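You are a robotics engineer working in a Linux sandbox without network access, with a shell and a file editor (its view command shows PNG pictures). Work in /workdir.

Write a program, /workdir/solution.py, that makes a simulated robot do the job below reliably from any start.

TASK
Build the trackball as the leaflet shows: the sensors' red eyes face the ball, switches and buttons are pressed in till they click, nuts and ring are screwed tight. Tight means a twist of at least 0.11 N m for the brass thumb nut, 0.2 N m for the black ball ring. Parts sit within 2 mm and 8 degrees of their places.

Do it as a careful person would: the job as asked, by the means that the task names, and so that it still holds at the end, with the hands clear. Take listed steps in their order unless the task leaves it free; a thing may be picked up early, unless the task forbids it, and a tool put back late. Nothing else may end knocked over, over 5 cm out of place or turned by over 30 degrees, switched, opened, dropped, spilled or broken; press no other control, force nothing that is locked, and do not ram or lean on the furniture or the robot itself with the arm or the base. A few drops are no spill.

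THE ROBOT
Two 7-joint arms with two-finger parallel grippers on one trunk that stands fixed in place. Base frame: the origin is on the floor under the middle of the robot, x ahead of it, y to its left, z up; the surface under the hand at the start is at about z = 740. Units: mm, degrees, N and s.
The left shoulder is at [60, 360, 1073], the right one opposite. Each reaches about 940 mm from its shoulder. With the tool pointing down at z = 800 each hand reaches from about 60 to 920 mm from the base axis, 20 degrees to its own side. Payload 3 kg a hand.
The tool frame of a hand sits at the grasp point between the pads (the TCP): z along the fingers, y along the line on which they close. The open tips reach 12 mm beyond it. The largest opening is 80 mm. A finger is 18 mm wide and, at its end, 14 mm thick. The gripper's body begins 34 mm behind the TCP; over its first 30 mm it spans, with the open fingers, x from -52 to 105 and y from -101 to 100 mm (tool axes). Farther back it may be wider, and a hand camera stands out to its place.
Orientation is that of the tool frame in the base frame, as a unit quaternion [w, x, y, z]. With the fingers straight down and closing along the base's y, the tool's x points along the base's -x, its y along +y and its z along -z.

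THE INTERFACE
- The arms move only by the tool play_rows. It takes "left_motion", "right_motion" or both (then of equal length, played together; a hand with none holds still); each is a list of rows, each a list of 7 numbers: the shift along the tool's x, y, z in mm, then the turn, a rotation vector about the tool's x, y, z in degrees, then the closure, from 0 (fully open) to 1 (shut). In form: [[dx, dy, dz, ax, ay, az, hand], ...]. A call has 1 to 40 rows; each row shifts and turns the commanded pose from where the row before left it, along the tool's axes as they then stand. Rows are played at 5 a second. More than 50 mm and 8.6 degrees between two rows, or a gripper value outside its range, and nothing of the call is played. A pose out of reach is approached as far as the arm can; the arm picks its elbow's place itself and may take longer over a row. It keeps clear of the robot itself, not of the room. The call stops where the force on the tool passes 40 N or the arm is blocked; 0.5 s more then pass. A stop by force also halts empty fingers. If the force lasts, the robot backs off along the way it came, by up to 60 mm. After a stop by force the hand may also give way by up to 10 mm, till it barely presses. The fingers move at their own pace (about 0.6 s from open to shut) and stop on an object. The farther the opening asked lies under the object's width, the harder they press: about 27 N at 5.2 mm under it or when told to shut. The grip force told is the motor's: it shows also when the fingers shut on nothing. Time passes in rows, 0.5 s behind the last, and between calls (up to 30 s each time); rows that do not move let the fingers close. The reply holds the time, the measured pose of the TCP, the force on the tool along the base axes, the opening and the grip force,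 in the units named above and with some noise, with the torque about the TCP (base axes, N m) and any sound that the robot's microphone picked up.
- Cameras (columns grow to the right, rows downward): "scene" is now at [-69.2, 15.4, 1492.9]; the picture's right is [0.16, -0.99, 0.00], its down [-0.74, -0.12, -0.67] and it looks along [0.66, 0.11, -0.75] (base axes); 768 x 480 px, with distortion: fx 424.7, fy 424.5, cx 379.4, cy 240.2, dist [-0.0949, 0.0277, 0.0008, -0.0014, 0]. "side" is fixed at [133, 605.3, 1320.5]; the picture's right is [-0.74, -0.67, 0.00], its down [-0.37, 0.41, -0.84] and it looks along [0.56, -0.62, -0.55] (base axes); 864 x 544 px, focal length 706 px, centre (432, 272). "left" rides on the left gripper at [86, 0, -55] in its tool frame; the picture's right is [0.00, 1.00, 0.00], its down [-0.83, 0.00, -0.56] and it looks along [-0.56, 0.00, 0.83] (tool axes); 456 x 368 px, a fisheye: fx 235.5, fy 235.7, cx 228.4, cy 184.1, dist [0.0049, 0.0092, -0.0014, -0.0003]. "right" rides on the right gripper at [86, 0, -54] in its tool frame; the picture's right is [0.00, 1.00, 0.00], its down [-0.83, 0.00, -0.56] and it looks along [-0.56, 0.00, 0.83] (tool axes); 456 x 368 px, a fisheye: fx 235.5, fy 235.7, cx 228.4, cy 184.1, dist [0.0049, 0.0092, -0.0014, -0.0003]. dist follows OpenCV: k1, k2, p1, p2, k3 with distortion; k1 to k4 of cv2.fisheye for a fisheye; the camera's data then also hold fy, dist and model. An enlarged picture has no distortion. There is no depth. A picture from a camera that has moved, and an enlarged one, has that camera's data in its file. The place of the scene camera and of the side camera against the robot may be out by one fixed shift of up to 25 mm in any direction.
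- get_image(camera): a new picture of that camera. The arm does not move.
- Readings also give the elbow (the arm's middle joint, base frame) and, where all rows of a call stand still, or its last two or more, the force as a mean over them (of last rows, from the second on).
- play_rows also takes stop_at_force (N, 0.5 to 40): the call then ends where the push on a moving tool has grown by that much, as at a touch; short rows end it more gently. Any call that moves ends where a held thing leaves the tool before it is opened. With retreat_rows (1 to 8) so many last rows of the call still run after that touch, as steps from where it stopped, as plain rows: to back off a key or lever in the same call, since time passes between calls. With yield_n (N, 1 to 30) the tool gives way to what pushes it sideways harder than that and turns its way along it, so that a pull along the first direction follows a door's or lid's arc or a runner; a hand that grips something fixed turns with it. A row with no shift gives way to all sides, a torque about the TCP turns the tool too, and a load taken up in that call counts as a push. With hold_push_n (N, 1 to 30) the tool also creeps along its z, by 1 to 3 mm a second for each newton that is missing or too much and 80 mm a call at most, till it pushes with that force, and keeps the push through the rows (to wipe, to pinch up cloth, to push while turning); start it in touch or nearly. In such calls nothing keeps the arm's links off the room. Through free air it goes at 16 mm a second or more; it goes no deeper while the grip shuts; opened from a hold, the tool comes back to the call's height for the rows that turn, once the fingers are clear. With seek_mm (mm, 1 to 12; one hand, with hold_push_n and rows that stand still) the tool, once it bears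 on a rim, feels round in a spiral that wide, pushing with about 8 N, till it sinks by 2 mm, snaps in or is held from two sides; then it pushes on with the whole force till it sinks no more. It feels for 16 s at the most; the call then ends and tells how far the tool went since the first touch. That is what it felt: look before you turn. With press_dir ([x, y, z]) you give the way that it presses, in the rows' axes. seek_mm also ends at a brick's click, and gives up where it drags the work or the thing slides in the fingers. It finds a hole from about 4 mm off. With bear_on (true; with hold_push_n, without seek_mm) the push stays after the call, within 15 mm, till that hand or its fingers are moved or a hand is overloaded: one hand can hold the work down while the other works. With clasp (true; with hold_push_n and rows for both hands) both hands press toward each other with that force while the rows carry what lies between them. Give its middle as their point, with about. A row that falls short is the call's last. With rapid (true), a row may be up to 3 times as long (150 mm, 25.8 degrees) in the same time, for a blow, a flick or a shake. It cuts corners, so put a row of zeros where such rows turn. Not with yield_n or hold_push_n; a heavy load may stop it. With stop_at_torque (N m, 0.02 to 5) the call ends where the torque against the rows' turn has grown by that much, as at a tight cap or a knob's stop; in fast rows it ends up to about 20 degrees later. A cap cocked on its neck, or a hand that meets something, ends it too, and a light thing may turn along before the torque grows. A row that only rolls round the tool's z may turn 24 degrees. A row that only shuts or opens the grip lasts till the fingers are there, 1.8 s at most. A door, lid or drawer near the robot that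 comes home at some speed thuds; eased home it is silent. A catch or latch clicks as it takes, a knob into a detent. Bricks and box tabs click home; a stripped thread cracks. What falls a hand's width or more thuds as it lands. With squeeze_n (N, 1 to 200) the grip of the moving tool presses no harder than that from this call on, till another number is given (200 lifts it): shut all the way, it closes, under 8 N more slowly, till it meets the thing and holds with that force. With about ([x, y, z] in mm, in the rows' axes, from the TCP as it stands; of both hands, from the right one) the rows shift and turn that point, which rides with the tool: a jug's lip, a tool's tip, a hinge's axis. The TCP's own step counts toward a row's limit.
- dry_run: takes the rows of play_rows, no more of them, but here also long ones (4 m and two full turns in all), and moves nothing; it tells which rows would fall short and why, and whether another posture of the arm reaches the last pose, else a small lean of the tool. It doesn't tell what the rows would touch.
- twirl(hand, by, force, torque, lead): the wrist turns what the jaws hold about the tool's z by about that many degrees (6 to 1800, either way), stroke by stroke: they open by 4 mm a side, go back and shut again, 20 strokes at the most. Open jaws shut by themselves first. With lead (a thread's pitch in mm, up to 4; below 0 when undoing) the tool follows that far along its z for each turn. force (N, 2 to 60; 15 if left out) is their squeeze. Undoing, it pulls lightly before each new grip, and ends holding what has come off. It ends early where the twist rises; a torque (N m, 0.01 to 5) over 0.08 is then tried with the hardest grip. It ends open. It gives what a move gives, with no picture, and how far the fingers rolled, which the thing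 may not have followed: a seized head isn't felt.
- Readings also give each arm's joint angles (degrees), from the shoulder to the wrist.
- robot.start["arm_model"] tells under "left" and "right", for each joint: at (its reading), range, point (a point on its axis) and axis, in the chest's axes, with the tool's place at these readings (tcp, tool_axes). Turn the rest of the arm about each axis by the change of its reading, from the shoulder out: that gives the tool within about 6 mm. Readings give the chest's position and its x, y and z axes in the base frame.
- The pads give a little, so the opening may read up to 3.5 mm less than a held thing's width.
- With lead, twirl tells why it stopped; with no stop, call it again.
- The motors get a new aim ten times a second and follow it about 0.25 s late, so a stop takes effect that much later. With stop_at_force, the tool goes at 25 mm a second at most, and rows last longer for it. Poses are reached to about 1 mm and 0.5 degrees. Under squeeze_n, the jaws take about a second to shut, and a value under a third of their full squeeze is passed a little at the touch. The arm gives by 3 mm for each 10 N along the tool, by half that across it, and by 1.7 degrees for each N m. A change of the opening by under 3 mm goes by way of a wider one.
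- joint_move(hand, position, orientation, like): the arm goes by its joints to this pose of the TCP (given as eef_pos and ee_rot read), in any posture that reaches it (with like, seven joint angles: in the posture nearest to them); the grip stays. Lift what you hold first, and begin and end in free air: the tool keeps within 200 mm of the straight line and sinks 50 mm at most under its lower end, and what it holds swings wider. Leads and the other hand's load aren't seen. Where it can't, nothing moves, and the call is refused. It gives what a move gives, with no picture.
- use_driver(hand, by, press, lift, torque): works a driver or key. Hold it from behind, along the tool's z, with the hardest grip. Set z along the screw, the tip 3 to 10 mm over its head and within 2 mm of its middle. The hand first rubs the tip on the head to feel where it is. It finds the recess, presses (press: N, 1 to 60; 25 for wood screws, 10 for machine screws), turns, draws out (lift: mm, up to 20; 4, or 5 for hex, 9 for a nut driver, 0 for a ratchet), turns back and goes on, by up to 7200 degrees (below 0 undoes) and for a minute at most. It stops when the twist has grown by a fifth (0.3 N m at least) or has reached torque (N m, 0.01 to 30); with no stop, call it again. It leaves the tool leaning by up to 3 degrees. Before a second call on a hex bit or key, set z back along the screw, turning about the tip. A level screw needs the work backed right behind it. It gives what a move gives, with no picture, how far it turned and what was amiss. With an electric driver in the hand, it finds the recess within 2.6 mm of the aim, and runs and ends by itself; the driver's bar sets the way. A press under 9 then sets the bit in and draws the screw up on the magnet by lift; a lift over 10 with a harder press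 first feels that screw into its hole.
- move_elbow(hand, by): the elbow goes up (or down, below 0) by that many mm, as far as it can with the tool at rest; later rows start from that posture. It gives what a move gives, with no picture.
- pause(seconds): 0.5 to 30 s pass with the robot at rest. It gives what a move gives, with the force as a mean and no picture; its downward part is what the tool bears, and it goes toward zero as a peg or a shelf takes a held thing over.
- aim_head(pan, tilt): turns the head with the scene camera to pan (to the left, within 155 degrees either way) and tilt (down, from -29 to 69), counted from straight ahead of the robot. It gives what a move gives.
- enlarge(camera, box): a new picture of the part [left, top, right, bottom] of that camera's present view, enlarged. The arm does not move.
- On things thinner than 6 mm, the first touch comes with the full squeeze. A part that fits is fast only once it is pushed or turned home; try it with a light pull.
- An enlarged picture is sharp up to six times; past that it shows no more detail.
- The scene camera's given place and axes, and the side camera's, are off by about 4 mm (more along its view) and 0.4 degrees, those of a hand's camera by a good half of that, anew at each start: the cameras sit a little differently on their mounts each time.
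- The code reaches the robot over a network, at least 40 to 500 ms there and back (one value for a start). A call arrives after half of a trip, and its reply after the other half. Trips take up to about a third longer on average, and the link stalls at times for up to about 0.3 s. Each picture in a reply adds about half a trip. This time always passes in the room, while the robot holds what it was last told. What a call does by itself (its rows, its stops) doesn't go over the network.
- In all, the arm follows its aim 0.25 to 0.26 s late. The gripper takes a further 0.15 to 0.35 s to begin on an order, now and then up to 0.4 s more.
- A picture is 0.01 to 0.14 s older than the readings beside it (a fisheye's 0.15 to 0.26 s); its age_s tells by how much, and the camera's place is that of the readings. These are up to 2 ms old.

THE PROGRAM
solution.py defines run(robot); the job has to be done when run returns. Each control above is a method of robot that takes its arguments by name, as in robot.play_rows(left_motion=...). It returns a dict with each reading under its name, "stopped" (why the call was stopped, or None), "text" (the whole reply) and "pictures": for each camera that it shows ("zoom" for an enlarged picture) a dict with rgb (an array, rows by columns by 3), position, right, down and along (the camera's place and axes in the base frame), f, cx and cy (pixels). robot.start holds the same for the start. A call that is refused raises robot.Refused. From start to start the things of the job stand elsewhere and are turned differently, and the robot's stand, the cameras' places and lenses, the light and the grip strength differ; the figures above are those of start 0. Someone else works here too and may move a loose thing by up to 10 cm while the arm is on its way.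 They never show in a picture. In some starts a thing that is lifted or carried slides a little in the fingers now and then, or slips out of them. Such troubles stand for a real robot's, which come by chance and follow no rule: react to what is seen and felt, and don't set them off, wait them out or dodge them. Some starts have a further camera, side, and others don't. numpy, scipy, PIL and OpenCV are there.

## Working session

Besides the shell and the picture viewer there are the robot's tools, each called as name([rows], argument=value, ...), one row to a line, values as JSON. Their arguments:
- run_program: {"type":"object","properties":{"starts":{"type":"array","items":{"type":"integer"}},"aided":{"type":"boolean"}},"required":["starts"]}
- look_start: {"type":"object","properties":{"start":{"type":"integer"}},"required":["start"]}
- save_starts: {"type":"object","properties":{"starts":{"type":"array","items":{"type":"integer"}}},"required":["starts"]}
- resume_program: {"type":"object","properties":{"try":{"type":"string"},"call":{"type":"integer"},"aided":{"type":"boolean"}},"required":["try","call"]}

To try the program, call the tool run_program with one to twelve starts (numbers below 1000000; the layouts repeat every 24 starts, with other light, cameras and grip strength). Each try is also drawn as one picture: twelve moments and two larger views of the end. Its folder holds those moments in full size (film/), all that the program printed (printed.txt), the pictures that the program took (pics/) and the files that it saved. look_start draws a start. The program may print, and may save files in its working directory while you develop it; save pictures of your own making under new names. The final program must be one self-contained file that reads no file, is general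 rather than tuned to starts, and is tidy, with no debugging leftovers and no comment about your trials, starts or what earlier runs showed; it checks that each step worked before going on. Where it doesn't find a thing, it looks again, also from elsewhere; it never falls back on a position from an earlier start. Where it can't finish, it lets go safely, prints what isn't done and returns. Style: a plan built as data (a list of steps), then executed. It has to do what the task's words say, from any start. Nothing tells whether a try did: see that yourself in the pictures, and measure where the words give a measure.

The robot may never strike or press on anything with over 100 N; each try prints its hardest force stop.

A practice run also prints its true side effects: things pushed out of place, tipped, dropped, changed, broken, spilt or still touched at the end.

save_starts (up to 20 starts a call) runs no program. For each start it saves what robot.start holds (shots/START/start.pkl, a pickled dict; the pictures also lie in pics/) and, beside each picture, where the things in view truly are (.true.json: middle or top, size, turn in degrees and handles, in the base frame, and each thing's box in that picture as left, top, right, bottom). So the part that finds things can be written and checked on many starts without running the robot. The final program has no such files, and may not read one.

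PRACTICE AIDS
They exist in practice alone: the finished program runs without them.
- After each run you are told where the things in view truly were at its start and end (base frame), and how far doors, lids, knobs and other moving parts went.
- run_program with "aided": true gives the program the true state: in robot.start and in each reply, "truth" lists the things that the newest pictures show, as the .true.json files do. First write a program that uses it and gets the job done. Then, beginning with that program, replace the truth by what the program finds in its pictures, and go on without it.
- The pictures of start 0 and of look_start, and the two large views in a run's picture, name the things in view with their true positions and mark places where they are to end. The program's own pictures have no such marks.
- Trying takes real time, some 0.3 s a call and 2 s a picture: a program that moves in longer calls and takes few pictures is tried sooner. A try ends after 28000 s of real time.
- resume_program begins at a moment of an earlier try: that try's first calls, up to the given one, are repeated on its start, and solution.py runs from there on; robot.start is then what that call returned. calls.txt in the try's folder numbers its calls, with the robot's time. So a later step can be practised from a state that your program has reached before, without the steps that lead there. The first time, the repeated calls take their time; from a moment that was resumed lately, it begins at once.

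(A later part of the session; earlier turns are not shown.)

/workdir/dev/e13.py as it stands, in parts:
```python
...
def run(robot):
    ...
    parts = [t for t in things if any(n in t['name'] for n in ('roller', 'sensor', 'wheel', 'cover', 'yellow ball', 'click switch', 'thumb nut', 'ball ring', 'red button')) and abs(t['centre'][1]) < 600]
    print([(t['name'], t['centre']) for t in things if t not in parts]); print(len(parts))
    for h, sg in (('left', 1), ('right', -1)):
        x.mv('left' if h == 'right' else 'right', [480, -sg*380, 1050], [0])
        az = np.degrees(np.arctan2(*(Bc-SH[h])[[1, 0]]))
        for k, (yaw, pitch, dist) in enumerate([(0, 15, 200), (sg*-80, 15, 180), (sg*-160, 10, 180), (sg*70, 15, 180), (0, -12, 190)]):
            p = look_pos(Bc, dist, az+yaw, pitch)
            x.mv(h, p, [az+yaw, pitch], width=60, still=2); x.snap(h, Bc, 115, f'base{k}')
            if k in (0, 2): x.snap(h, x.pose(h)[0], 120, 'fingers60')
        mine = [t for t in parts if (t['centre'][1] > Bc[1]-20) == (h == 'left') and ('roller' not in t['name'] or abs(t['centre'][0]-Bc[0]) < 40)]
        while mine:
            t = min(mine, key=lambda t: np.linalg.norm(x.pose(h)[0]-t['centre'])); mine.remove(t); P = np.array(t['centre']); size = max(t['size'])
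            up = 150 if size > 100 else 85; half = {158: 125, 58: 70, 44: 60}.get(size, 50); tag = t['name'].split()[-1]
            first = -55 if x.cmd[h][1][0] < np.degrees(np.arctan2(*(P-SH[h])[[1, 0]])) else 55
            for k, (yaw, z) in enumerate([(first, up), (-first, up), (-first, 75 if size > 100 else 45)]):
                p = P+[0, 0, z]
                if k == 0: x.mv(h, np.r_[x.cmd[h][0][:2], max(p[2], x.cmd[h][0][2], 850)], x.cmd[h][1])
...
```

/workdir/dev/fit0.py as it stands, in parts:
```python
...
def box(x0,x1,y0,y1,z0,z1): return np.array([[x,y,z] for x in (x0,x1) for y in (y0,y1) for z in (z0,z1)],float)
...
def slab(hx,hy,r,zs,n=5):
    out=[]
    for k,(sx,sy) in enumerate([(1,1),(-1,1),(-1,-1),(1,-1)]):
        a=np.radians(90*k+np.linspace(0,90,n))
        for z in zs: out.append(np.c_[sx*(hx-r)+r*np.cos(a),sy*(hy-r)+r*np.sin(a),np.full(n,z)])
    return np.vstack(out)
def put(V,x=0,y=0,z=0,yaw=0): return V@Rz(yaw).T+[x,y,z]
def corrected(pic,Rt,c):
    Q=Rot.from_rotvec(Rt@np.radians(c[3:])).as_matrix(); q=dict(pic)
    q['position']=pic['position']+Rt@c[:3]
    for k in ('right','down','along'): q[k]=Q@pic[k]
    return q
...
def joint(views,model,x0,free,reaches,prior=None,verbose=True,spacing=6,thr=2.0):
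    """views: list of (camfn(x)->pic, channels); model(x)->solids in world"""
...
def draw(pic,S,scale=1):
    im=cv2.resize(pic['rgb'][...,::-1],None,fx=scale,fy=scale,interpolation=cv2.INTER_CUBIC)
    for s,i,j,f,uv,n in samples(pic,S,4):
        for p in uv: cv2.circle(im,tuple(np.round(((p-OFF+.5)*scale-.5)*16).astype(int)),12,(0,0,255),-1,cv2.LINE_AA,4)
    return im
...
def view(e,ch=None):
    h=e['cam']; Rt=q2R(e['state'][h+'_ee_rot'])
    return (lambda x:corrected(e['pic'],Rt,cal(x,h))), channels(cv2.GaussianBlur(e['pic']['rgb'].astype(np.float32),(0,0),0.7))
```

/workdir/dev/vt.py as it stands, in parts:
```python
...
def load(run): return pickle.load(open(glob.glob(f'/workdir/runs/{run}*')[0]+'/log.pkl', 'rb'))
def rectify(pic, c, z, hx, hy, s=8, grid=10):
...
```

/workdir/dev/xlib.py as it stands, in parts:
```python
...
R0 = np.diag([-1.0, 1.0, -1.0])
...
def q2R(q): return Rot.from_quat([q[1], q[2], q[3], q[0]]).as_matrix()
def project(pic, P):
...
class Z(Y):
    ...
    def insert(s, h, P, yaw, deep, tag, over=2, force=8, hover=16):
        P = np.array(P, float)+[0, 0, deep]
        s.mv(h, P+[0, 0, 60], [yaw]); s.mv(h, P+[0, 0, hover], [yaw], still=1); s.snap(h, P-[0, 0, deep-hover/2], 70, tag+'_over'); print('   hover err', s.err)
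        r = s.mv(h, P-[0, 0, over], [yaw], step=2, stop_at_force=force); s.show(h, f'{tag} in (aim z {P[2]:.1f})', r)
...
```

```bash
cd /workdir
cat dev/vt.py | head -30; python - <<'EOF'
import pickle, numpy as np, sys
sys.path.insert(0,'dev')
from xlib import *
for s in (3,7,10):
    L=pickle.load(open(f'runs/016_start{s}/log.pkl','rb'))
    for i,e in enumerate(L):
        if 'part' in e and e['cam']=='right':
            st=e['state']; p=np.array(st['right_eef_pos']); R=q2R(st['right_ee_rot'])
            if st['stopped'] or np.linalg.norm((p-e['part']['centre'])[:2])>3: print(s,i,e['tag'],p,e['part']['centre'],Rot.from_matrix(R@R0).as_euler('ZYX',degrees=True),st['stopped'],st['right_force'],st['time'])
EOF
ls runs/016_start3; head -5 runs/016_start3/calls.txt
```

```text
import sys; sys.path.insert(0, '/workdir/dev')
from xlib import *
import glob
def load(run): return pickle.load(open(glob.glob(f'/workdir/runs/{run}*')[0]+'/log.pkl', 'rb'))
def rectify(pic, c, z, hx, hy, s=8, grid=10):
    # rows: +x up ; cols: +y left
    xs = c[0] + hx - np.arange(int(2*hx*s))/s; ys = c[1] + hy - np.arange(int(2*hy*s))/s
    Xg, Yg = np.meshgrid(xs, ys, indexing='ij')
    uv = project(pic, np.stack([Xg.ravel(), Yg.ravel(), np.full(Xg.size, z)], 1)).reshape(*Xg.shape, 2).astype(np.float32)
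    im = cv2.remap(pic['rgb'], uv[..., 0], uv[..., 1], cv2.INTER_CUBIC)[..., ::-1].copy()
    if grid:
        o = im.copy()
        for g in range(-200, 201, grid):
            r = int((hx-g)*s); k = int((hy-g)*s)
            cv2.line(o, (0, r), (im.shape[1], r), (0, 255, 255), 1); cv2.line(o, (k, 0), (k, im.shape[0]), (0, 255, 255), 1)
        im = cv2.addWeighted(im, .75, o, .25, 0)
        for g in range(-200, 201, grid):
            r = int((hx-g)*s); k = int((hy-g)*s)
            cv2.putText(im, str(g), (0, r), 0, .4, (0, 255, 255)); cv2.putText(im, str(g), (k, 10), 0, .4, (0, 255, 255))
    return im
def ray(pic, uv):
    uv = np.atleast_2d(uv).astype(float)
    d = ((uv[:, :1]-pic['cx'])/pic['f'])*pic['right'] + ((uv[:, 1:]-pic['cy'])/pic['f'])*pic['down'] + pic['along']
    return d/np.linalg.norm(d, axis=1, keepdims=True)
def tri(obs):
    A = np.zeros((3, 3)); b = np.zeros(3)
    for pic, uv in obs:
        d = ray(pic, uv)[0]; M = np.eye(3)-np.outer(d, d); A += M; b += M@pic['position']
    P = np.linalg.solve(A, b)
    return P, [float(np.linalg.norm(project(p, P)[0]-uv)) for p, uv in obs]
3 77 nut1 [ 800.6 -122.7  840.1] [799.0, -119.0, 756.0] [73.17 -0.21 -0.3 ] None [0.0, -0.1, -0.2] 202.2
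3 78 nut2 [ 802.2 -120.7  833.7] [799.0, -119.0, 756.0] [73.01 -0.28 -0.78] stopped in row 2 (right hand): the force on the tool passed its limit at 40 N (the readings are from after the stop); the commanded pose is now the measured one [-1.8, -1.1, 1.6] 203.6
7 78 nut2 [737.6  79.6 806.9] [738.0, 80.0, 756.0] [88.03 -3.33 -4.81] stopped in row 4 (right hand): the force on the tool passed its limit at 40 N (the readings are from after the stop); the commanded pose is now the measured one [0.5, -0.3, 1.1] 222.0
10 67 cover0 [ 621.8 -230.9  908.7] [618.0, -230.0, 762.0] [67.98 -0.03  0.25] None [0.2, -0.5, 0.3] 159.3
10 71 ring1 [ 780.2 -268.2  835.5] [780.0, -265.0, 752.0] [62.42  0.04  0.16] None [-1.2, 0.0, 0.3] 171.7
10 78 nut2 [ 788.8 -191.9  812.6] [789.0, -192.0, 756.0] [68.24 -0.13 -0.22] stopped in row 3 (right hand): the force on the tool passed its limit at 40 N (the readings are from after the stop); the commanded pose is now the measured one [-0.5, 1.2, 0.7] 189.2
calls.txt
film
film.png
log.pkl
pics
printed.txt
solution.py
1 1.3 s play_rows
2 2.8 s play_rows
3 4.1 s aim_head
4 4.3 s get_image
5 4.7 s enlarge
```

```bash
cd /workdir; python - <<'EOF'
import pickle, numpy as np, sys, cv2
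sys.path.insert(0,'dev')
from xlib import *
L=pickle.load(open('runs/016_start7/log.pkl','rb'))
seen={}
for e in pickle.load(open('runs/016_start0/log.pkl','rb')):
    for t in e['state'].get('truth',[]): seen[t['name']]=t
print(list(seen))
print([(i,e['tag']) for i,e in enumerate(L)][:20])
ims=[e['pic']['rgb'][...,::-1] for e in L if e['tag']=='tile']
sv=[np.vstack([e['pic']['rgb'][...,::-1],np.zeros((88,456,3),np.uint8)]) for e in L if e['tag'] in('survey',)]
f=[e['pic']['rgb'][...,::-1] for e in L if e['tag'].startswith('fingers')]
rows=[np.hstack([sv[0]]+ims[:4]),np.hstack([sv[1]]+ims[4:]),np.hstack(f[:4]+[L[78]['pic']['rgb'][...,::-1]])]
cv2.imwrite('/tmp/m.png',cv2.resize(np.vstack(rows),None,fx=.85,fy=.85,interpolation=cv2.INTER_AREA))
EOF
grep -o '"name": "leaflet"[^}]*' -r shots/*/pics/*.true.json runs/*/ 2>/dev/null | head -3
```

```text
['steel roller', 'blue sensor', 'grey scroll wheel', 'trackball cover', 'yellow ball', 'teal click switch', 'brass thumb nut', 'black ball ring', 'red button']
[(0, 'start'), (1, 'scene'), (2, 'scenez'), (3, 'scenez'), (4, 'scenez'), (5, 'scenez'), (6, 'survey'), (7, 'tile'), (8, 'tile'), (9, 'tile'), (10, 'tile'), (11, 'fingers70'), (12, 'fingers20'), (13, 'survey'), (14, 'tile'), (15, 'tile'), (16, 'tile'), (17, 'tile'), (18, 'fingers70'), (19, 'fingers20')]
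```

View /tmp/m.png

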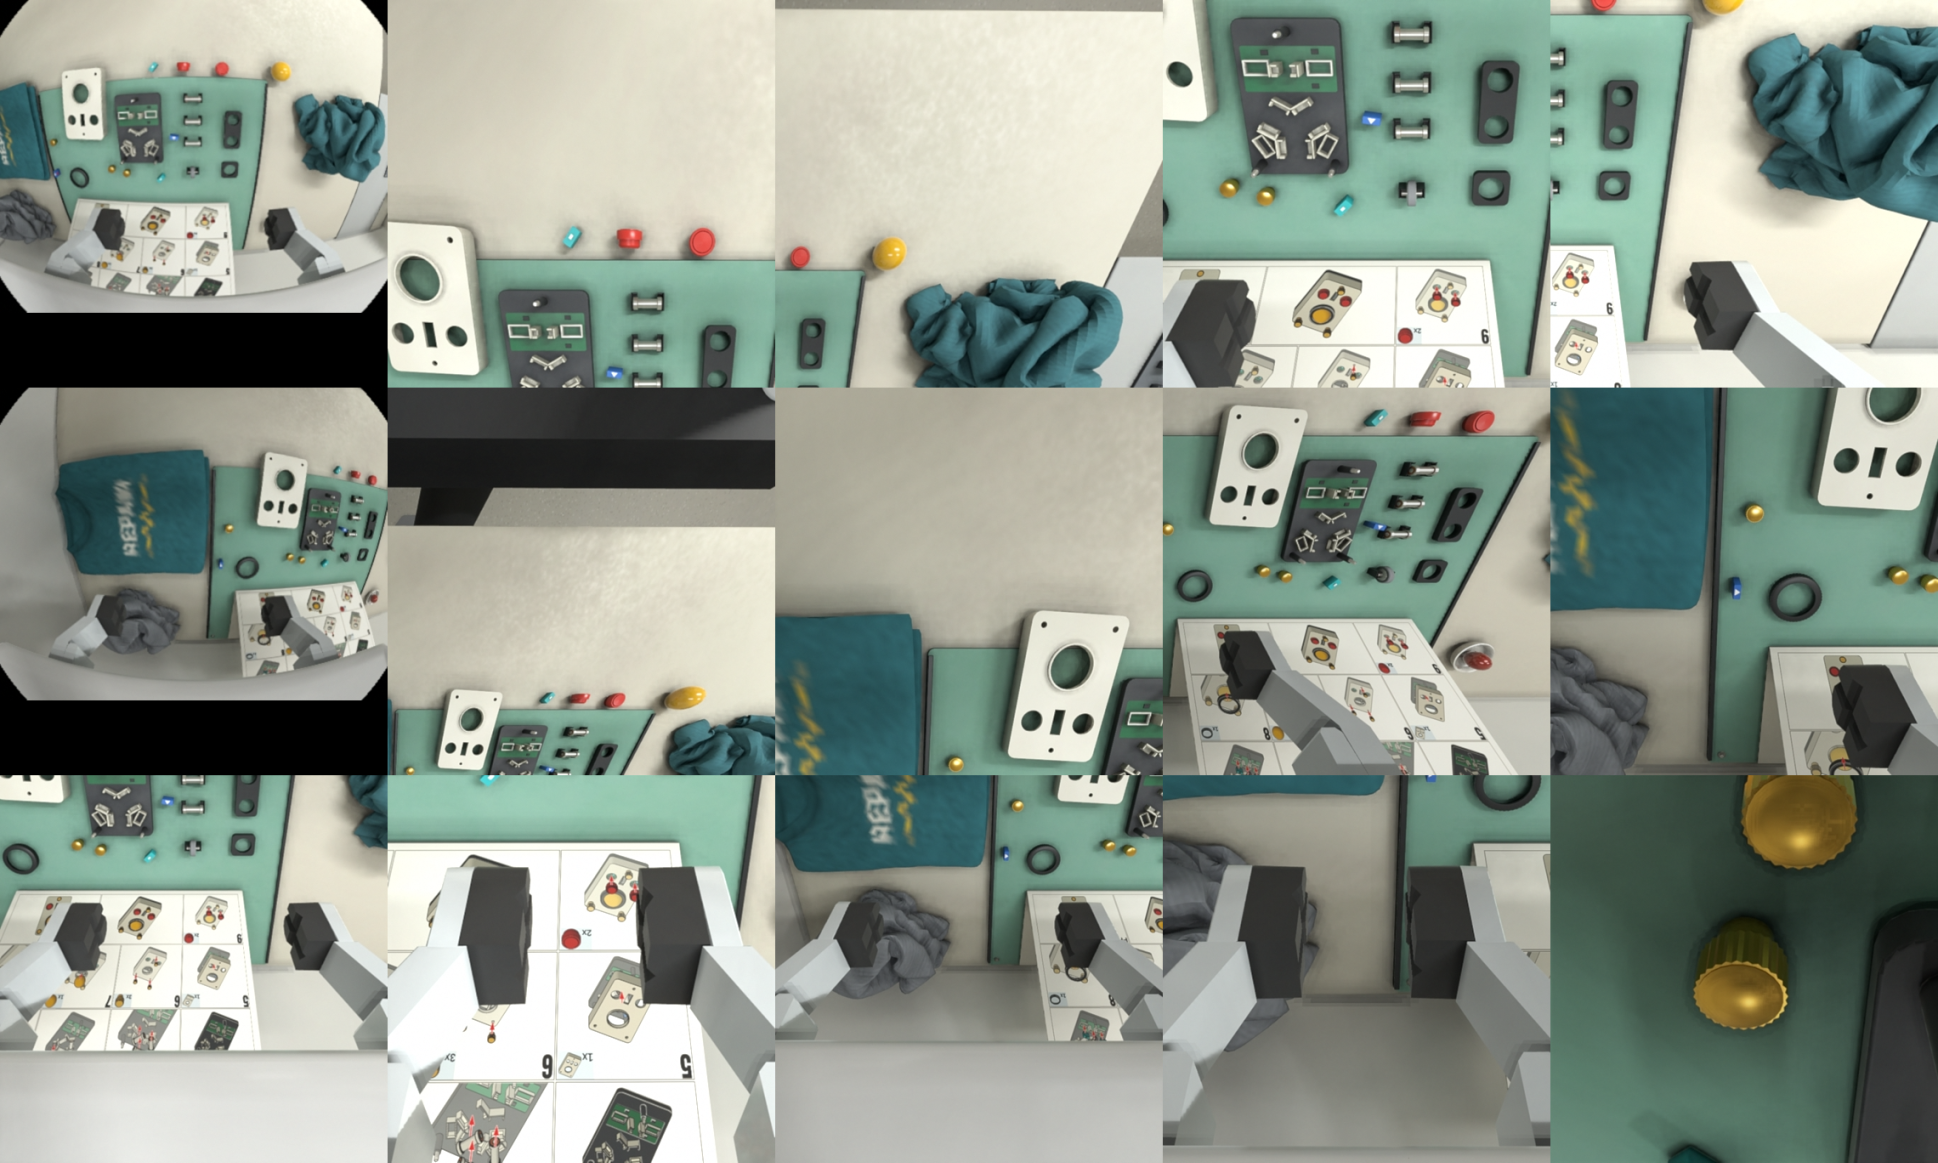

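```bash
cd /workdir; ls runs/016_start7/film; tail -8 runs/016_start7/calls.txt; python - <<'EOF'
import pickle, numpy as np, sys, cv2
sys.path.insert(0,'dev')
from xlib import *
L=pickle.load(open('runs/016_start7/log.pkl','rb'))
for e in L[73:]:
    st=e['state']; print(e['tag'],st['right_eef_pos'],Rot.from_matrix(q2R(st['right_ee_rot'])@R0).as_euler('ZYX',degrees=True),st['right_joint angles'],st['right_elbow'],st['time'])
EOF
```

```text
00_0s.png
01_15s.png
02_28s.png
03_48s.png
04_67s.png
05_80s.png
06_100s.png
07_114s.png
08_144s.png
09_172s.png
10_192s.png
11_224s.png
156 214.3 s play_rows
157 215.9 s play_rows
158 216.2 s enlarge
159 220.3 s play_rows
160 220.5 s enlarge
161 222.0 s play_rows
162 222.3 s enlarge
163 224.1 s play_rows
nut0 [726.9, 41.8, 841.6] [85.79 -0.08  0.08] [21.1, 61.1, 17.3, 58.7, -17.0, 62.4, -48.2] [344.8, -220.7, 1156.9] 206.4
nut1 [727.9, 42.2, 841.7] [-23.9    0.11  -0.02] [31.1, 60.1, -0.2, 58.4, 0.3, 61.6, 54.8] [330.4, -197.1, 1158.8] 210.8
nut2 [727.7, 42.0, 802.0] [-23.79   0.11  -0.02] [31.1, 64.1, -0.2, 57.0, 0.3, 58.9, 54.7] [335.4, -195.3, 1133.7] 212.7
nut0 [737.7, 79.7, 841.1] [-22.31  -3.52   4.67] [33.0, 63.7, 0.0, 53.4, -0.3, 57.1, 55.3] [327.4, -186.4, 1140.3] 215.9
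nut1 [737.9, 80.2, 841.3] [88.03 -3.25 -4.89] [24.8, 64.9, 15.5, 52.9, -16.4, 58.1, -49.0] [342.1, -207.0, 1137.0] 220.3
nut2 [737.6, 79.6, 806.9] [88.03 -3.33 -4.81] [25.2, 68.5, 15.1, 51.2, -16.6, 56.2, -49.1] [343.2, -204.9, 1117.0] 222.0
```

View /workdir/runs/016_start7/film.png

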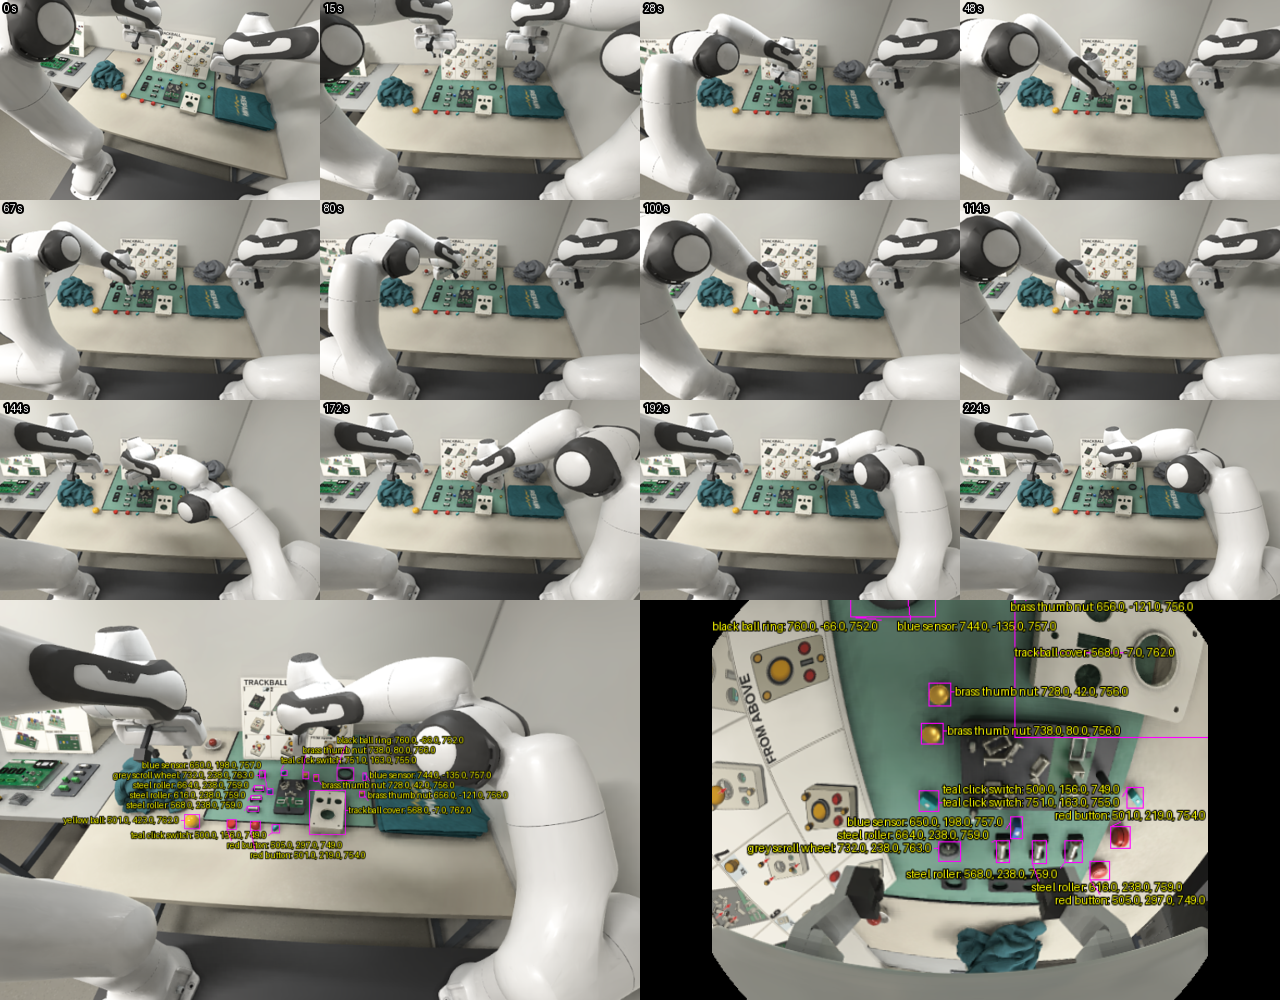

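```bash
cd /workdir/dev; cat > meas.py <<'EOF'
from fit0 import *
L=pickle.load(open('/workdir/runs/016_start0/log.pkl','rb'))
CAL={'left':np.array([-0.3,1.8,1.8,0,.03,.14]),'right':np.array([.45,.67,-3.4,-.26,.06,-.04])}
def cp(e):
    q=corrected(e['pic'],q2R(e['state'][e['cam']+'_ee_rot']),CAL[e['cam']]); q['cx']-=.5; q['cy']-=.5; return q
if __name__=='__main__':
    print([(i,e['tag'],e['pic']['position'].round()) for i,e in enumerate(L[:20])])
    a=rectify(cp(L[9]),(690,190),758,150,125,4,10); b=rectify(cp(L[9]),(690,190),747,150,125,4,10)
    cv2.imwrite('/tmp/m.png',np.hstack([a,b]))
EOF
python meas.py
```

```text
[(0, 'start', array([ -69.,   15., 1493.])), (1, 'scene', array([ -66.,    5., 1495.])), (2, 'scenez', array([ -66.,    5., 1495.])), (3, 'scenez', array([ -66.,    5., 1495.])), (4, 'scenez', array([ -66.,    5., 1495.])), (5, 'scenez', array([ -66.,    5., 1495.])), (6, 'survey', array([ 527.,  240., 1170.])), (7, 'tile', array([ 527.,  240., 1170.])), (8, 'tile', array([ 527.,  240., 1170.])), (9, 'tile', array([ 527.,  240., 1170.])), (10, 'tile', array([ 527.,  240., 1170.])), (11, 'fingers70', array([ 528.,  240., 1171.])), (12, 'fingers20', array([ 528.,  240., 1171.])), (13, 'survey', array([ 529., -200., 1171.])), (14, 'tile', array([ 529., -200., 1171.])), (15, 'tile', array([ 529., -200., 1171.])), (16, 'tile', array([ 529., -200., 1171.])), (17, 'tile', array([ 529., -200., 1171.])), (18, 'fingers70', array([ 529., -200., 1171.])), (19, 'fingers20', array([ 529., -200., 1171.]))]
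```

View /tmp/m.png

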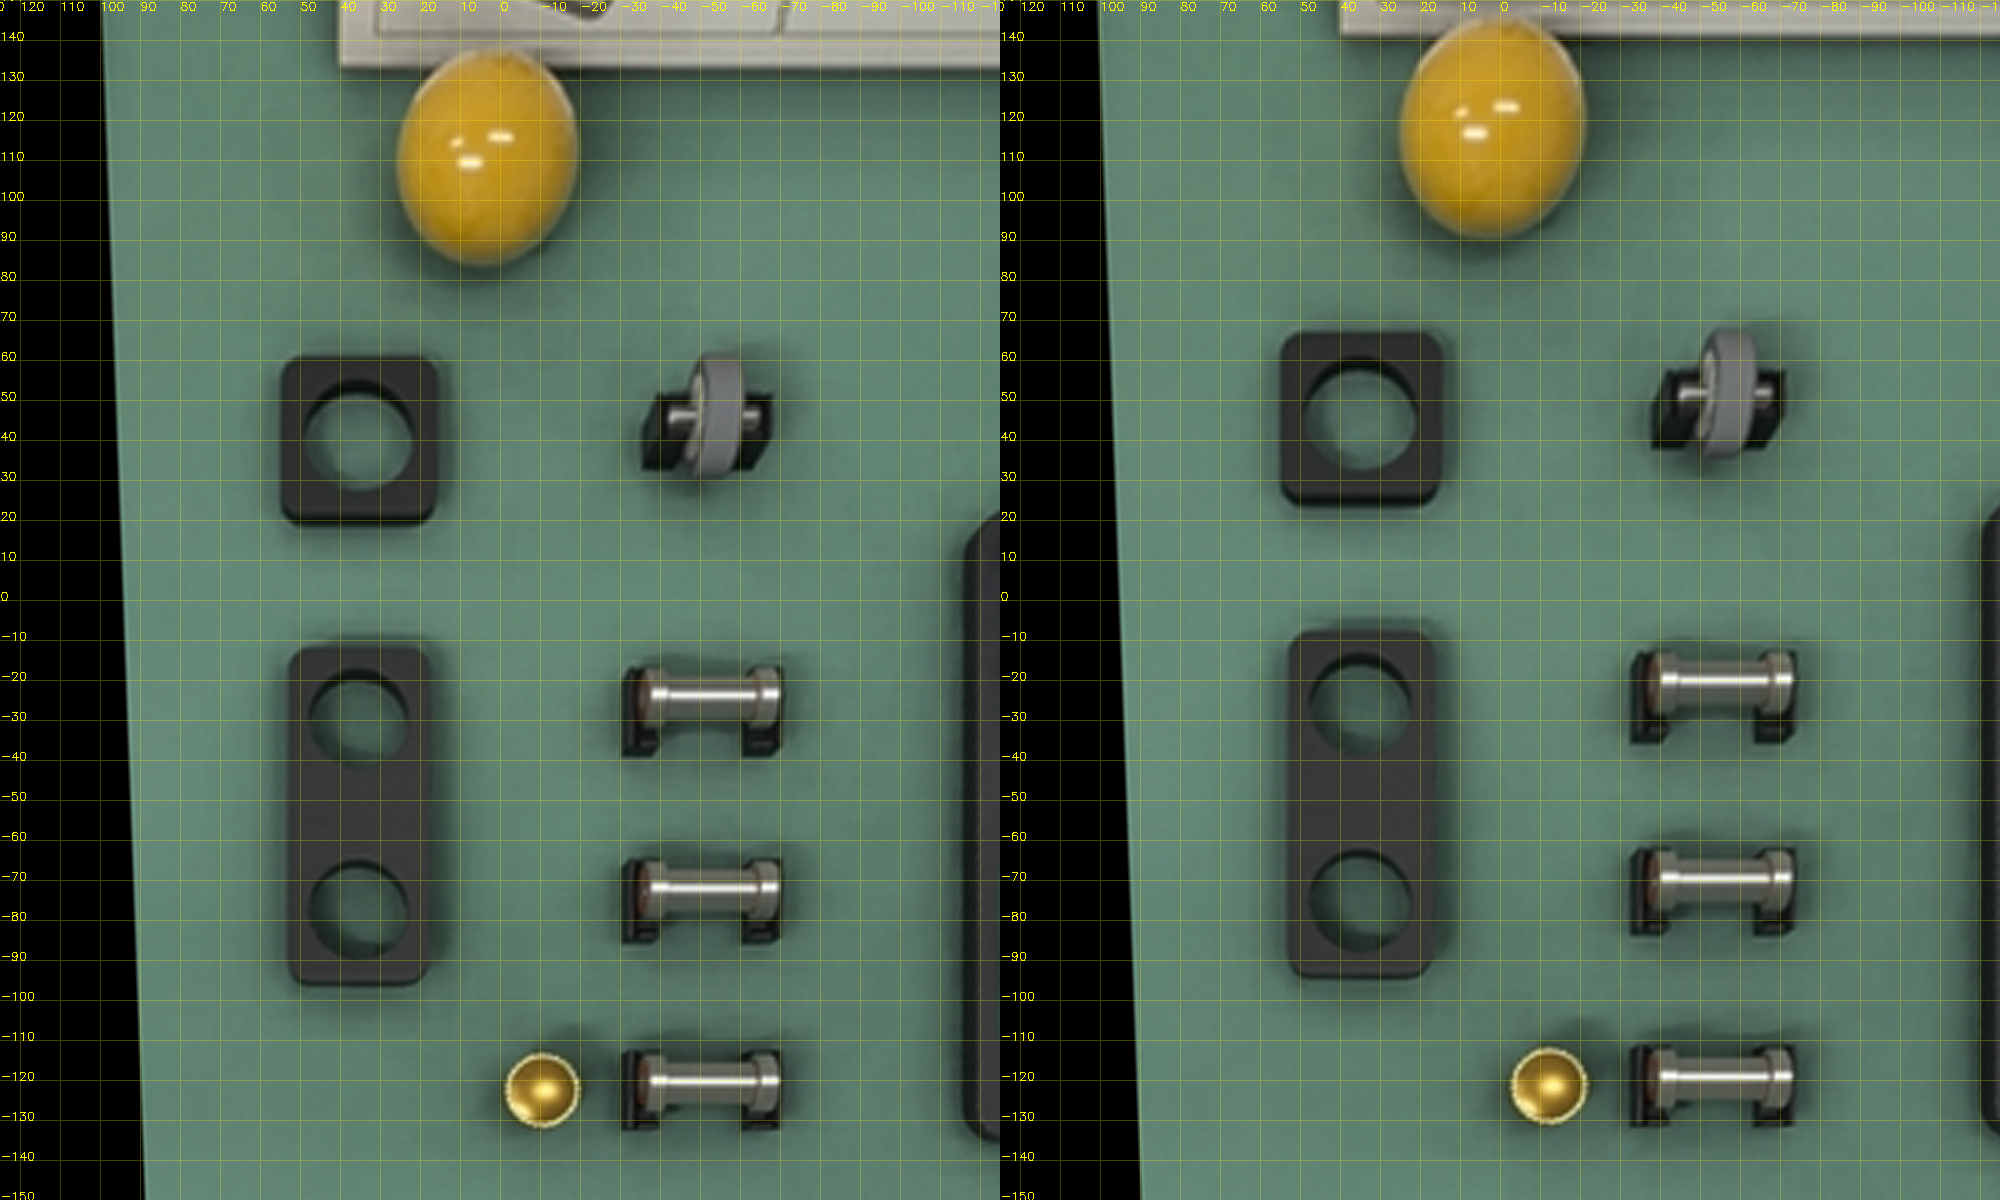

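```bash
cd /workdir/dev; cat > meas2.py <<'EOF'
import fit0
from meas import *
fit0.OFF=np.float32(0.5)
# leaflet plane by photo-consistency between the two survey fisheyes and tiles
def warp(e,x0,th):
    s,y=np.meshgrid(np.arange(10,150,1.),np.arange(-150,180,1.),indexing='ij')
    P=np.c_[x0+s.ravel()*np.sin(np.radians(th)),y.ravel(),747+s.ravel()*np.cos(np.radians(th))]
    uv=project(cp(e),P).reshape(*s.shape,2).astype(np.float32)
    g=cv2.remap(e['pic']['rgb'].mean(2).astype(np.float32),uv[...,0],uv[...,1],cv2.INTER_LINEAR); g=cv2.GaussianBlur(g,(0,0),1.5)
    return np.clip(g/np.maximum(cv2.GaussianBlur(g,(0,0),12),1)-1,-.3,.3)
best=sorted(((-np.mean(warp(L[6],x0,th)*warp(L[13],x0,th)),x0,th) for x0 in range(822,842,2) for th in range(14,44,2)))[:5]; print(best)
def model(x):
    S=[(put(slab(x['a1'],x['b1'],6,[0,x['h1']]),x['u1'],x['v1']),'dark',0),(put(slab(x['a2'],x['b2'],6,[0,x['h2']]),x['u2'],x['v1']),'dark',0)]
    for sg in (1,-1):
        S.append((box(-x['rl'],x['rl'],sg*x['r0'],sg*x['r1'],0,x['rh']),'dark',0))
    return [(put(V,772,20,747),c,l) for V,c,l in S]
x=dict(a1=42,b1=18,h1=9,u1=-136,v1=205,a2=20,b2=20,h2=9,u2=-39,rl=240,r0=271,r1=277,rh=12)
for h in ('left','right'): x.update({h[0]+str(i):v for i,v in enumerate(CAL[h])})
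V=[view(e) for e in L if e['tag'] in('tile','fingers70','fingers60') or e['tag'][:4]=='base']
x,r,o=joint(V,model,x,[k for k in x if k[1:] not in '012345' or k[0] in 'abhuv'],[6,4,3,2,2],verbose=False); print({k:round(float(v),1) for k,v in x.items()})
cv2.imwrite('/tmp/m.png',np.hstack([draw(V[i][0](x),model(x),1.3) for i in (1,3,8)]))
EOF
sed -i "s/r0=271,r1=277/ra=271,rb=277/; s/x\['r0'\]/x['ra']/; s/x\['r1'\]/x['rb']/" meas2.py; python meas2.py
```

```text
[(np.float32(-0.01181076), 824, 30), (np.float32(-0.011713225), 826, 30), (np.float32(-0.011681529), 828, 28), (np.float32(-0.011305907), 822, 32), (np.float32(-0.01127471), 830, 28)]
{'a1': 41.9, 'b1': 18.1, 'h1': 9.6, 'u1': -134.9, 'v1': 205.3, 'a2': 19.9, 'b2': 19.9, 'h2': 7.7, 'u2': -38.8, 'rl': 240.7, 'ra': 273.0, 'rb': 279.5, 'rh': 3.3, 'l0': -0.3, 'l1': 1.8, 'l2': 1.8, 'l3': 0.0, 'l4': 0.0, 'l5': 0.1, 'r0': 0.5, 'r1': 0.7, 'r2': -3.4, 'r3': -0.3, 'r4': 0.1, 'r5': -0.0}
```

View /tmp/m.png

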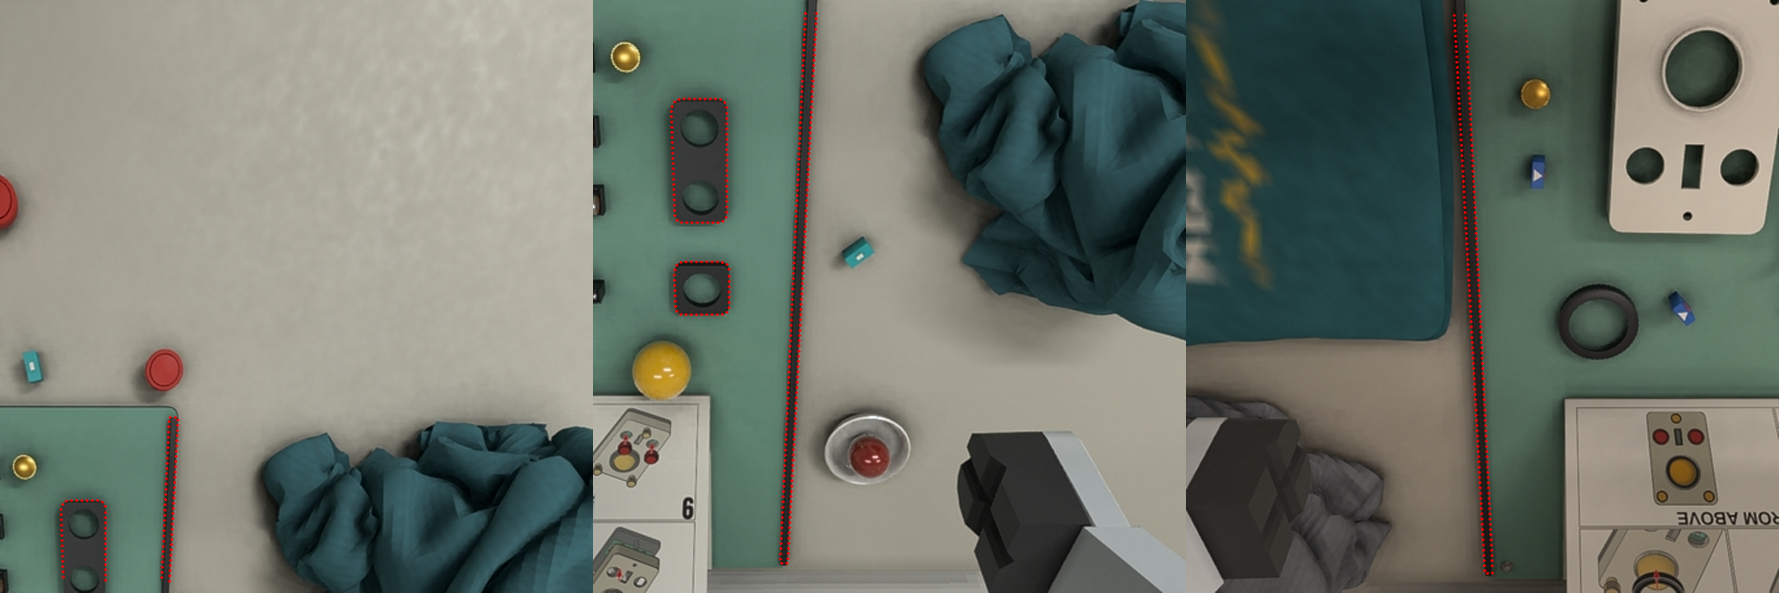

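```bash
cd /workdir
cat > dev/sheet.py <<'EOF'
import sys, pickle, cv2, numpy as np
# sheet.py run tagprefix[,..] size cols perstart
run, tags, size, cols, per = sys.argv[1], sys.argv[2].split(','), int(sys.argv[3]), int(sys.argv[4]), int(sys.argv[5])
ims=[]
for s in range(12):
    L=pickle.load(open(f'/workdir/runs/{run}_start{s}/log.pkl','rb'))
    for t in tags:
        for e in [e for e in L if e['tag']==t][:per]:
            im=cv2.resize(e['pic']['rgb'][...,::-1],(size,size),interpolation=cv2.INTER_AREA); cv2.putText(im,f"{s} {t}",(2,12),0,.4,(0,255,255)); ims.append(im)
while len(ims)%cols: ims.append(ims[0]*0)
cv2.imwrite('/tmp/m.png',np.vstack([np.hstack(ims[i:i+cols]) for i in range(0,len(ims),cols)]))
EOF
python dev/sheet.py 016 roller0,roller2,wheel0,wheel1 230 8 1
```

```text
(no output)
```

View /tmp/m.png

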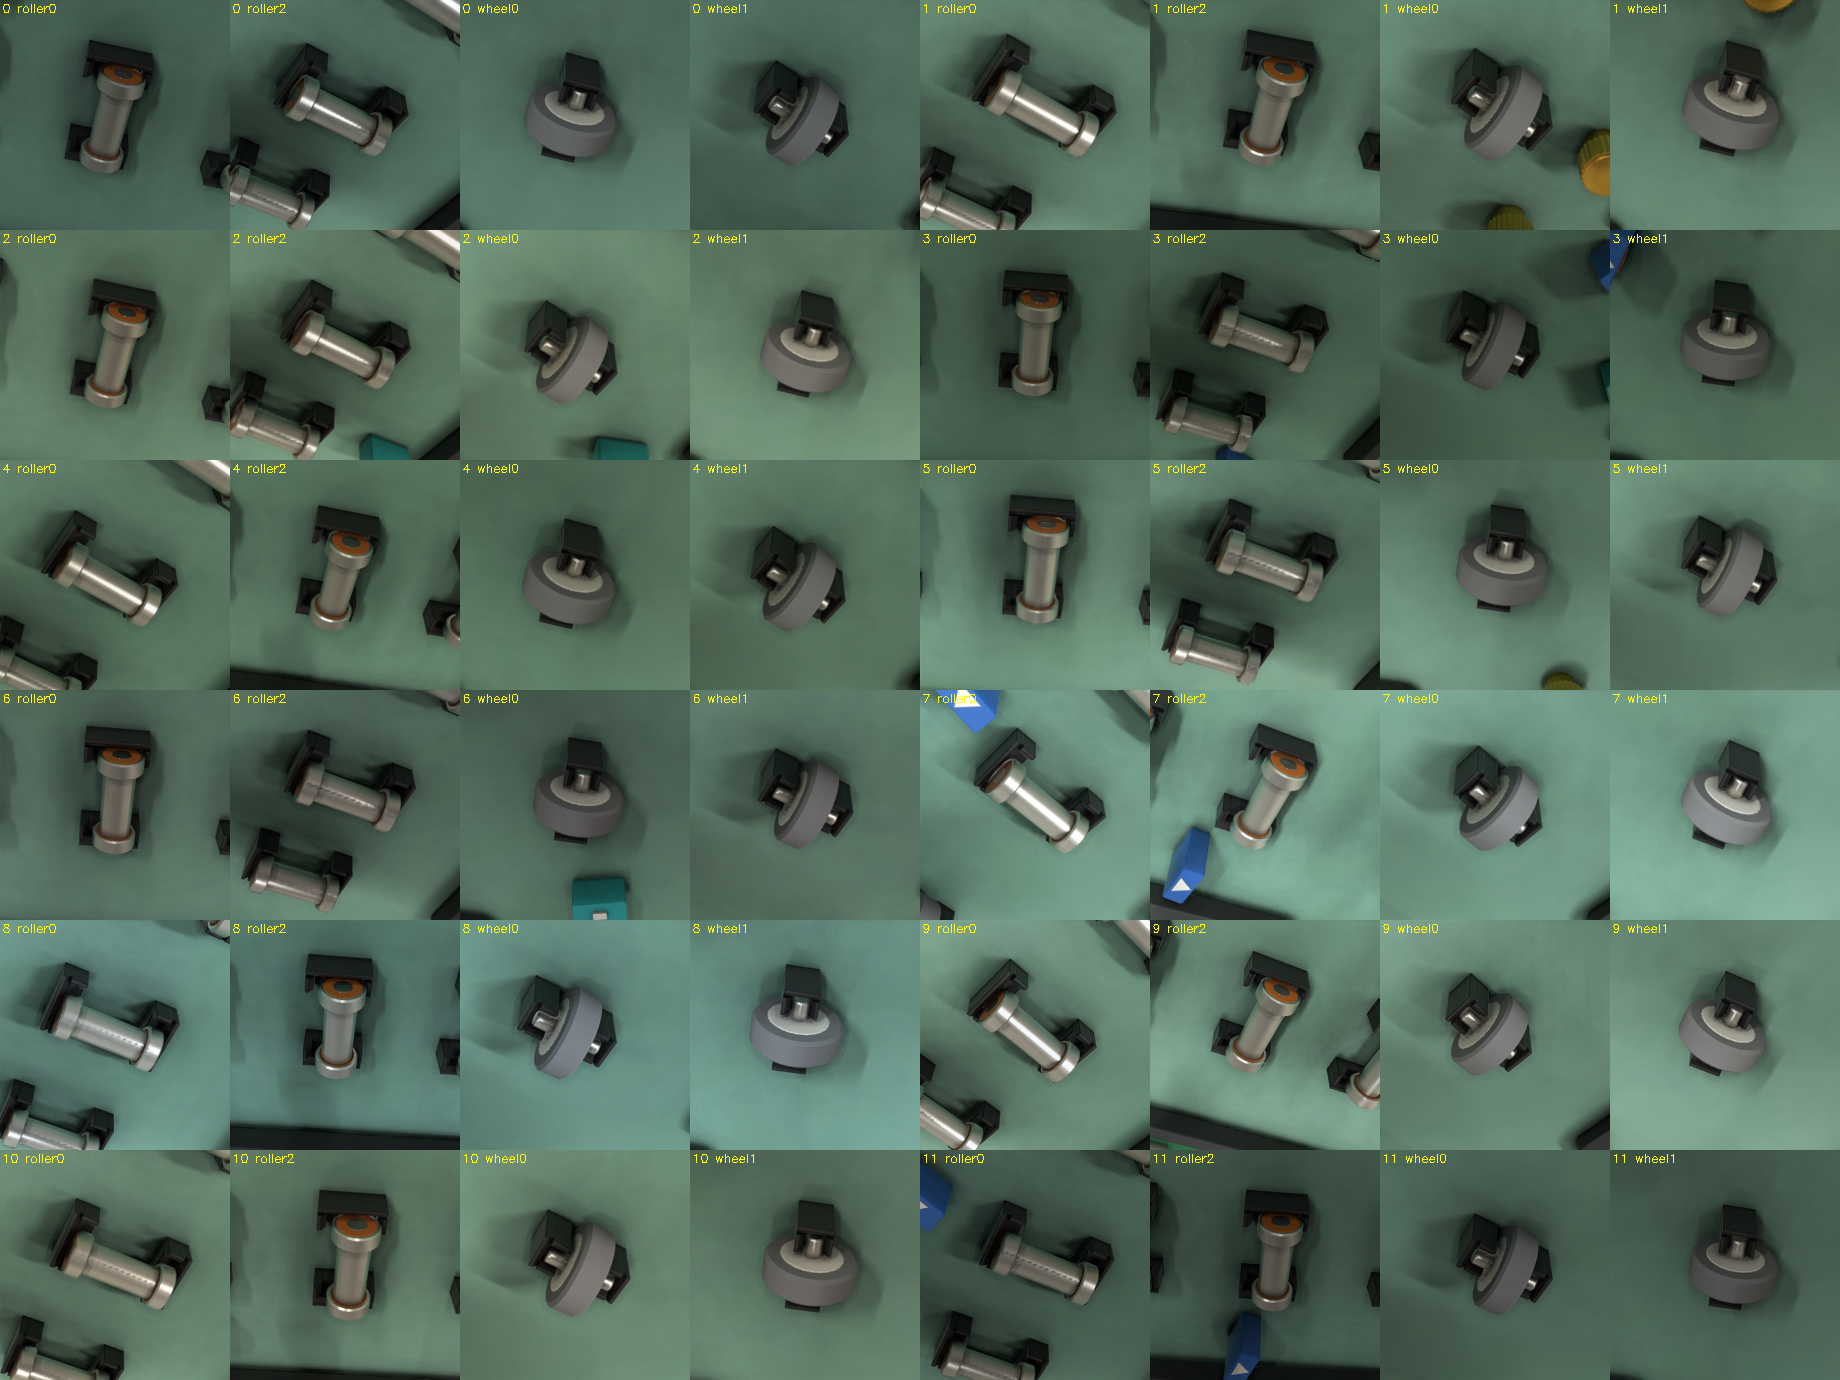

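```bash
cd /workdir/dev; cat > fing.py <<'EOF'
from meas import *
L=pickle.load(open('/workdir/runs/016_start9/log.pkl','rb'))
E=[e for e in L if e['tag'].startswith('fingers')]
g=lambda e:cv2.resize((255*(e['pic']['rgb'][...,::-1]/255.)**.6).astype(np.uint8),None,fx=2,fy=2,interpolation=cv2.INTER_CUBIC)[100:700]
cv2.imwrite('/tmp/m.png',np.vstack([np.hstack([g(E[1]),g(E[3])]),np.hstack([g(E[4]),g(E[0])])]))
print([(e['tag'],e['cam'],e['state'][e['cam']+'_width']) for e in E], E[0]['pic'].keys(), E[0]['pic']['f'],E[0]['pic']['cx'],E[0]['pic']['cy'])
EOF
python fing.py
```

```text
[('fingers70', 'left', 70.0), ('fingers20', 'left', 19.6), ('fingers70', 'right', 70.1), ('fingers20', 'right', 19.8), ('fingers60', 'left', 59.8), ('fingers60', 'left', 59.8), ('fingers60', 'right', 60.0), ('fingers60', 'right', 60.0)] dict_keys(['position', 'right', 'down', 'along', 'f', 'cx', 'cy', 'age_s', 'rgb']) 315.6 228.7 60.5
```

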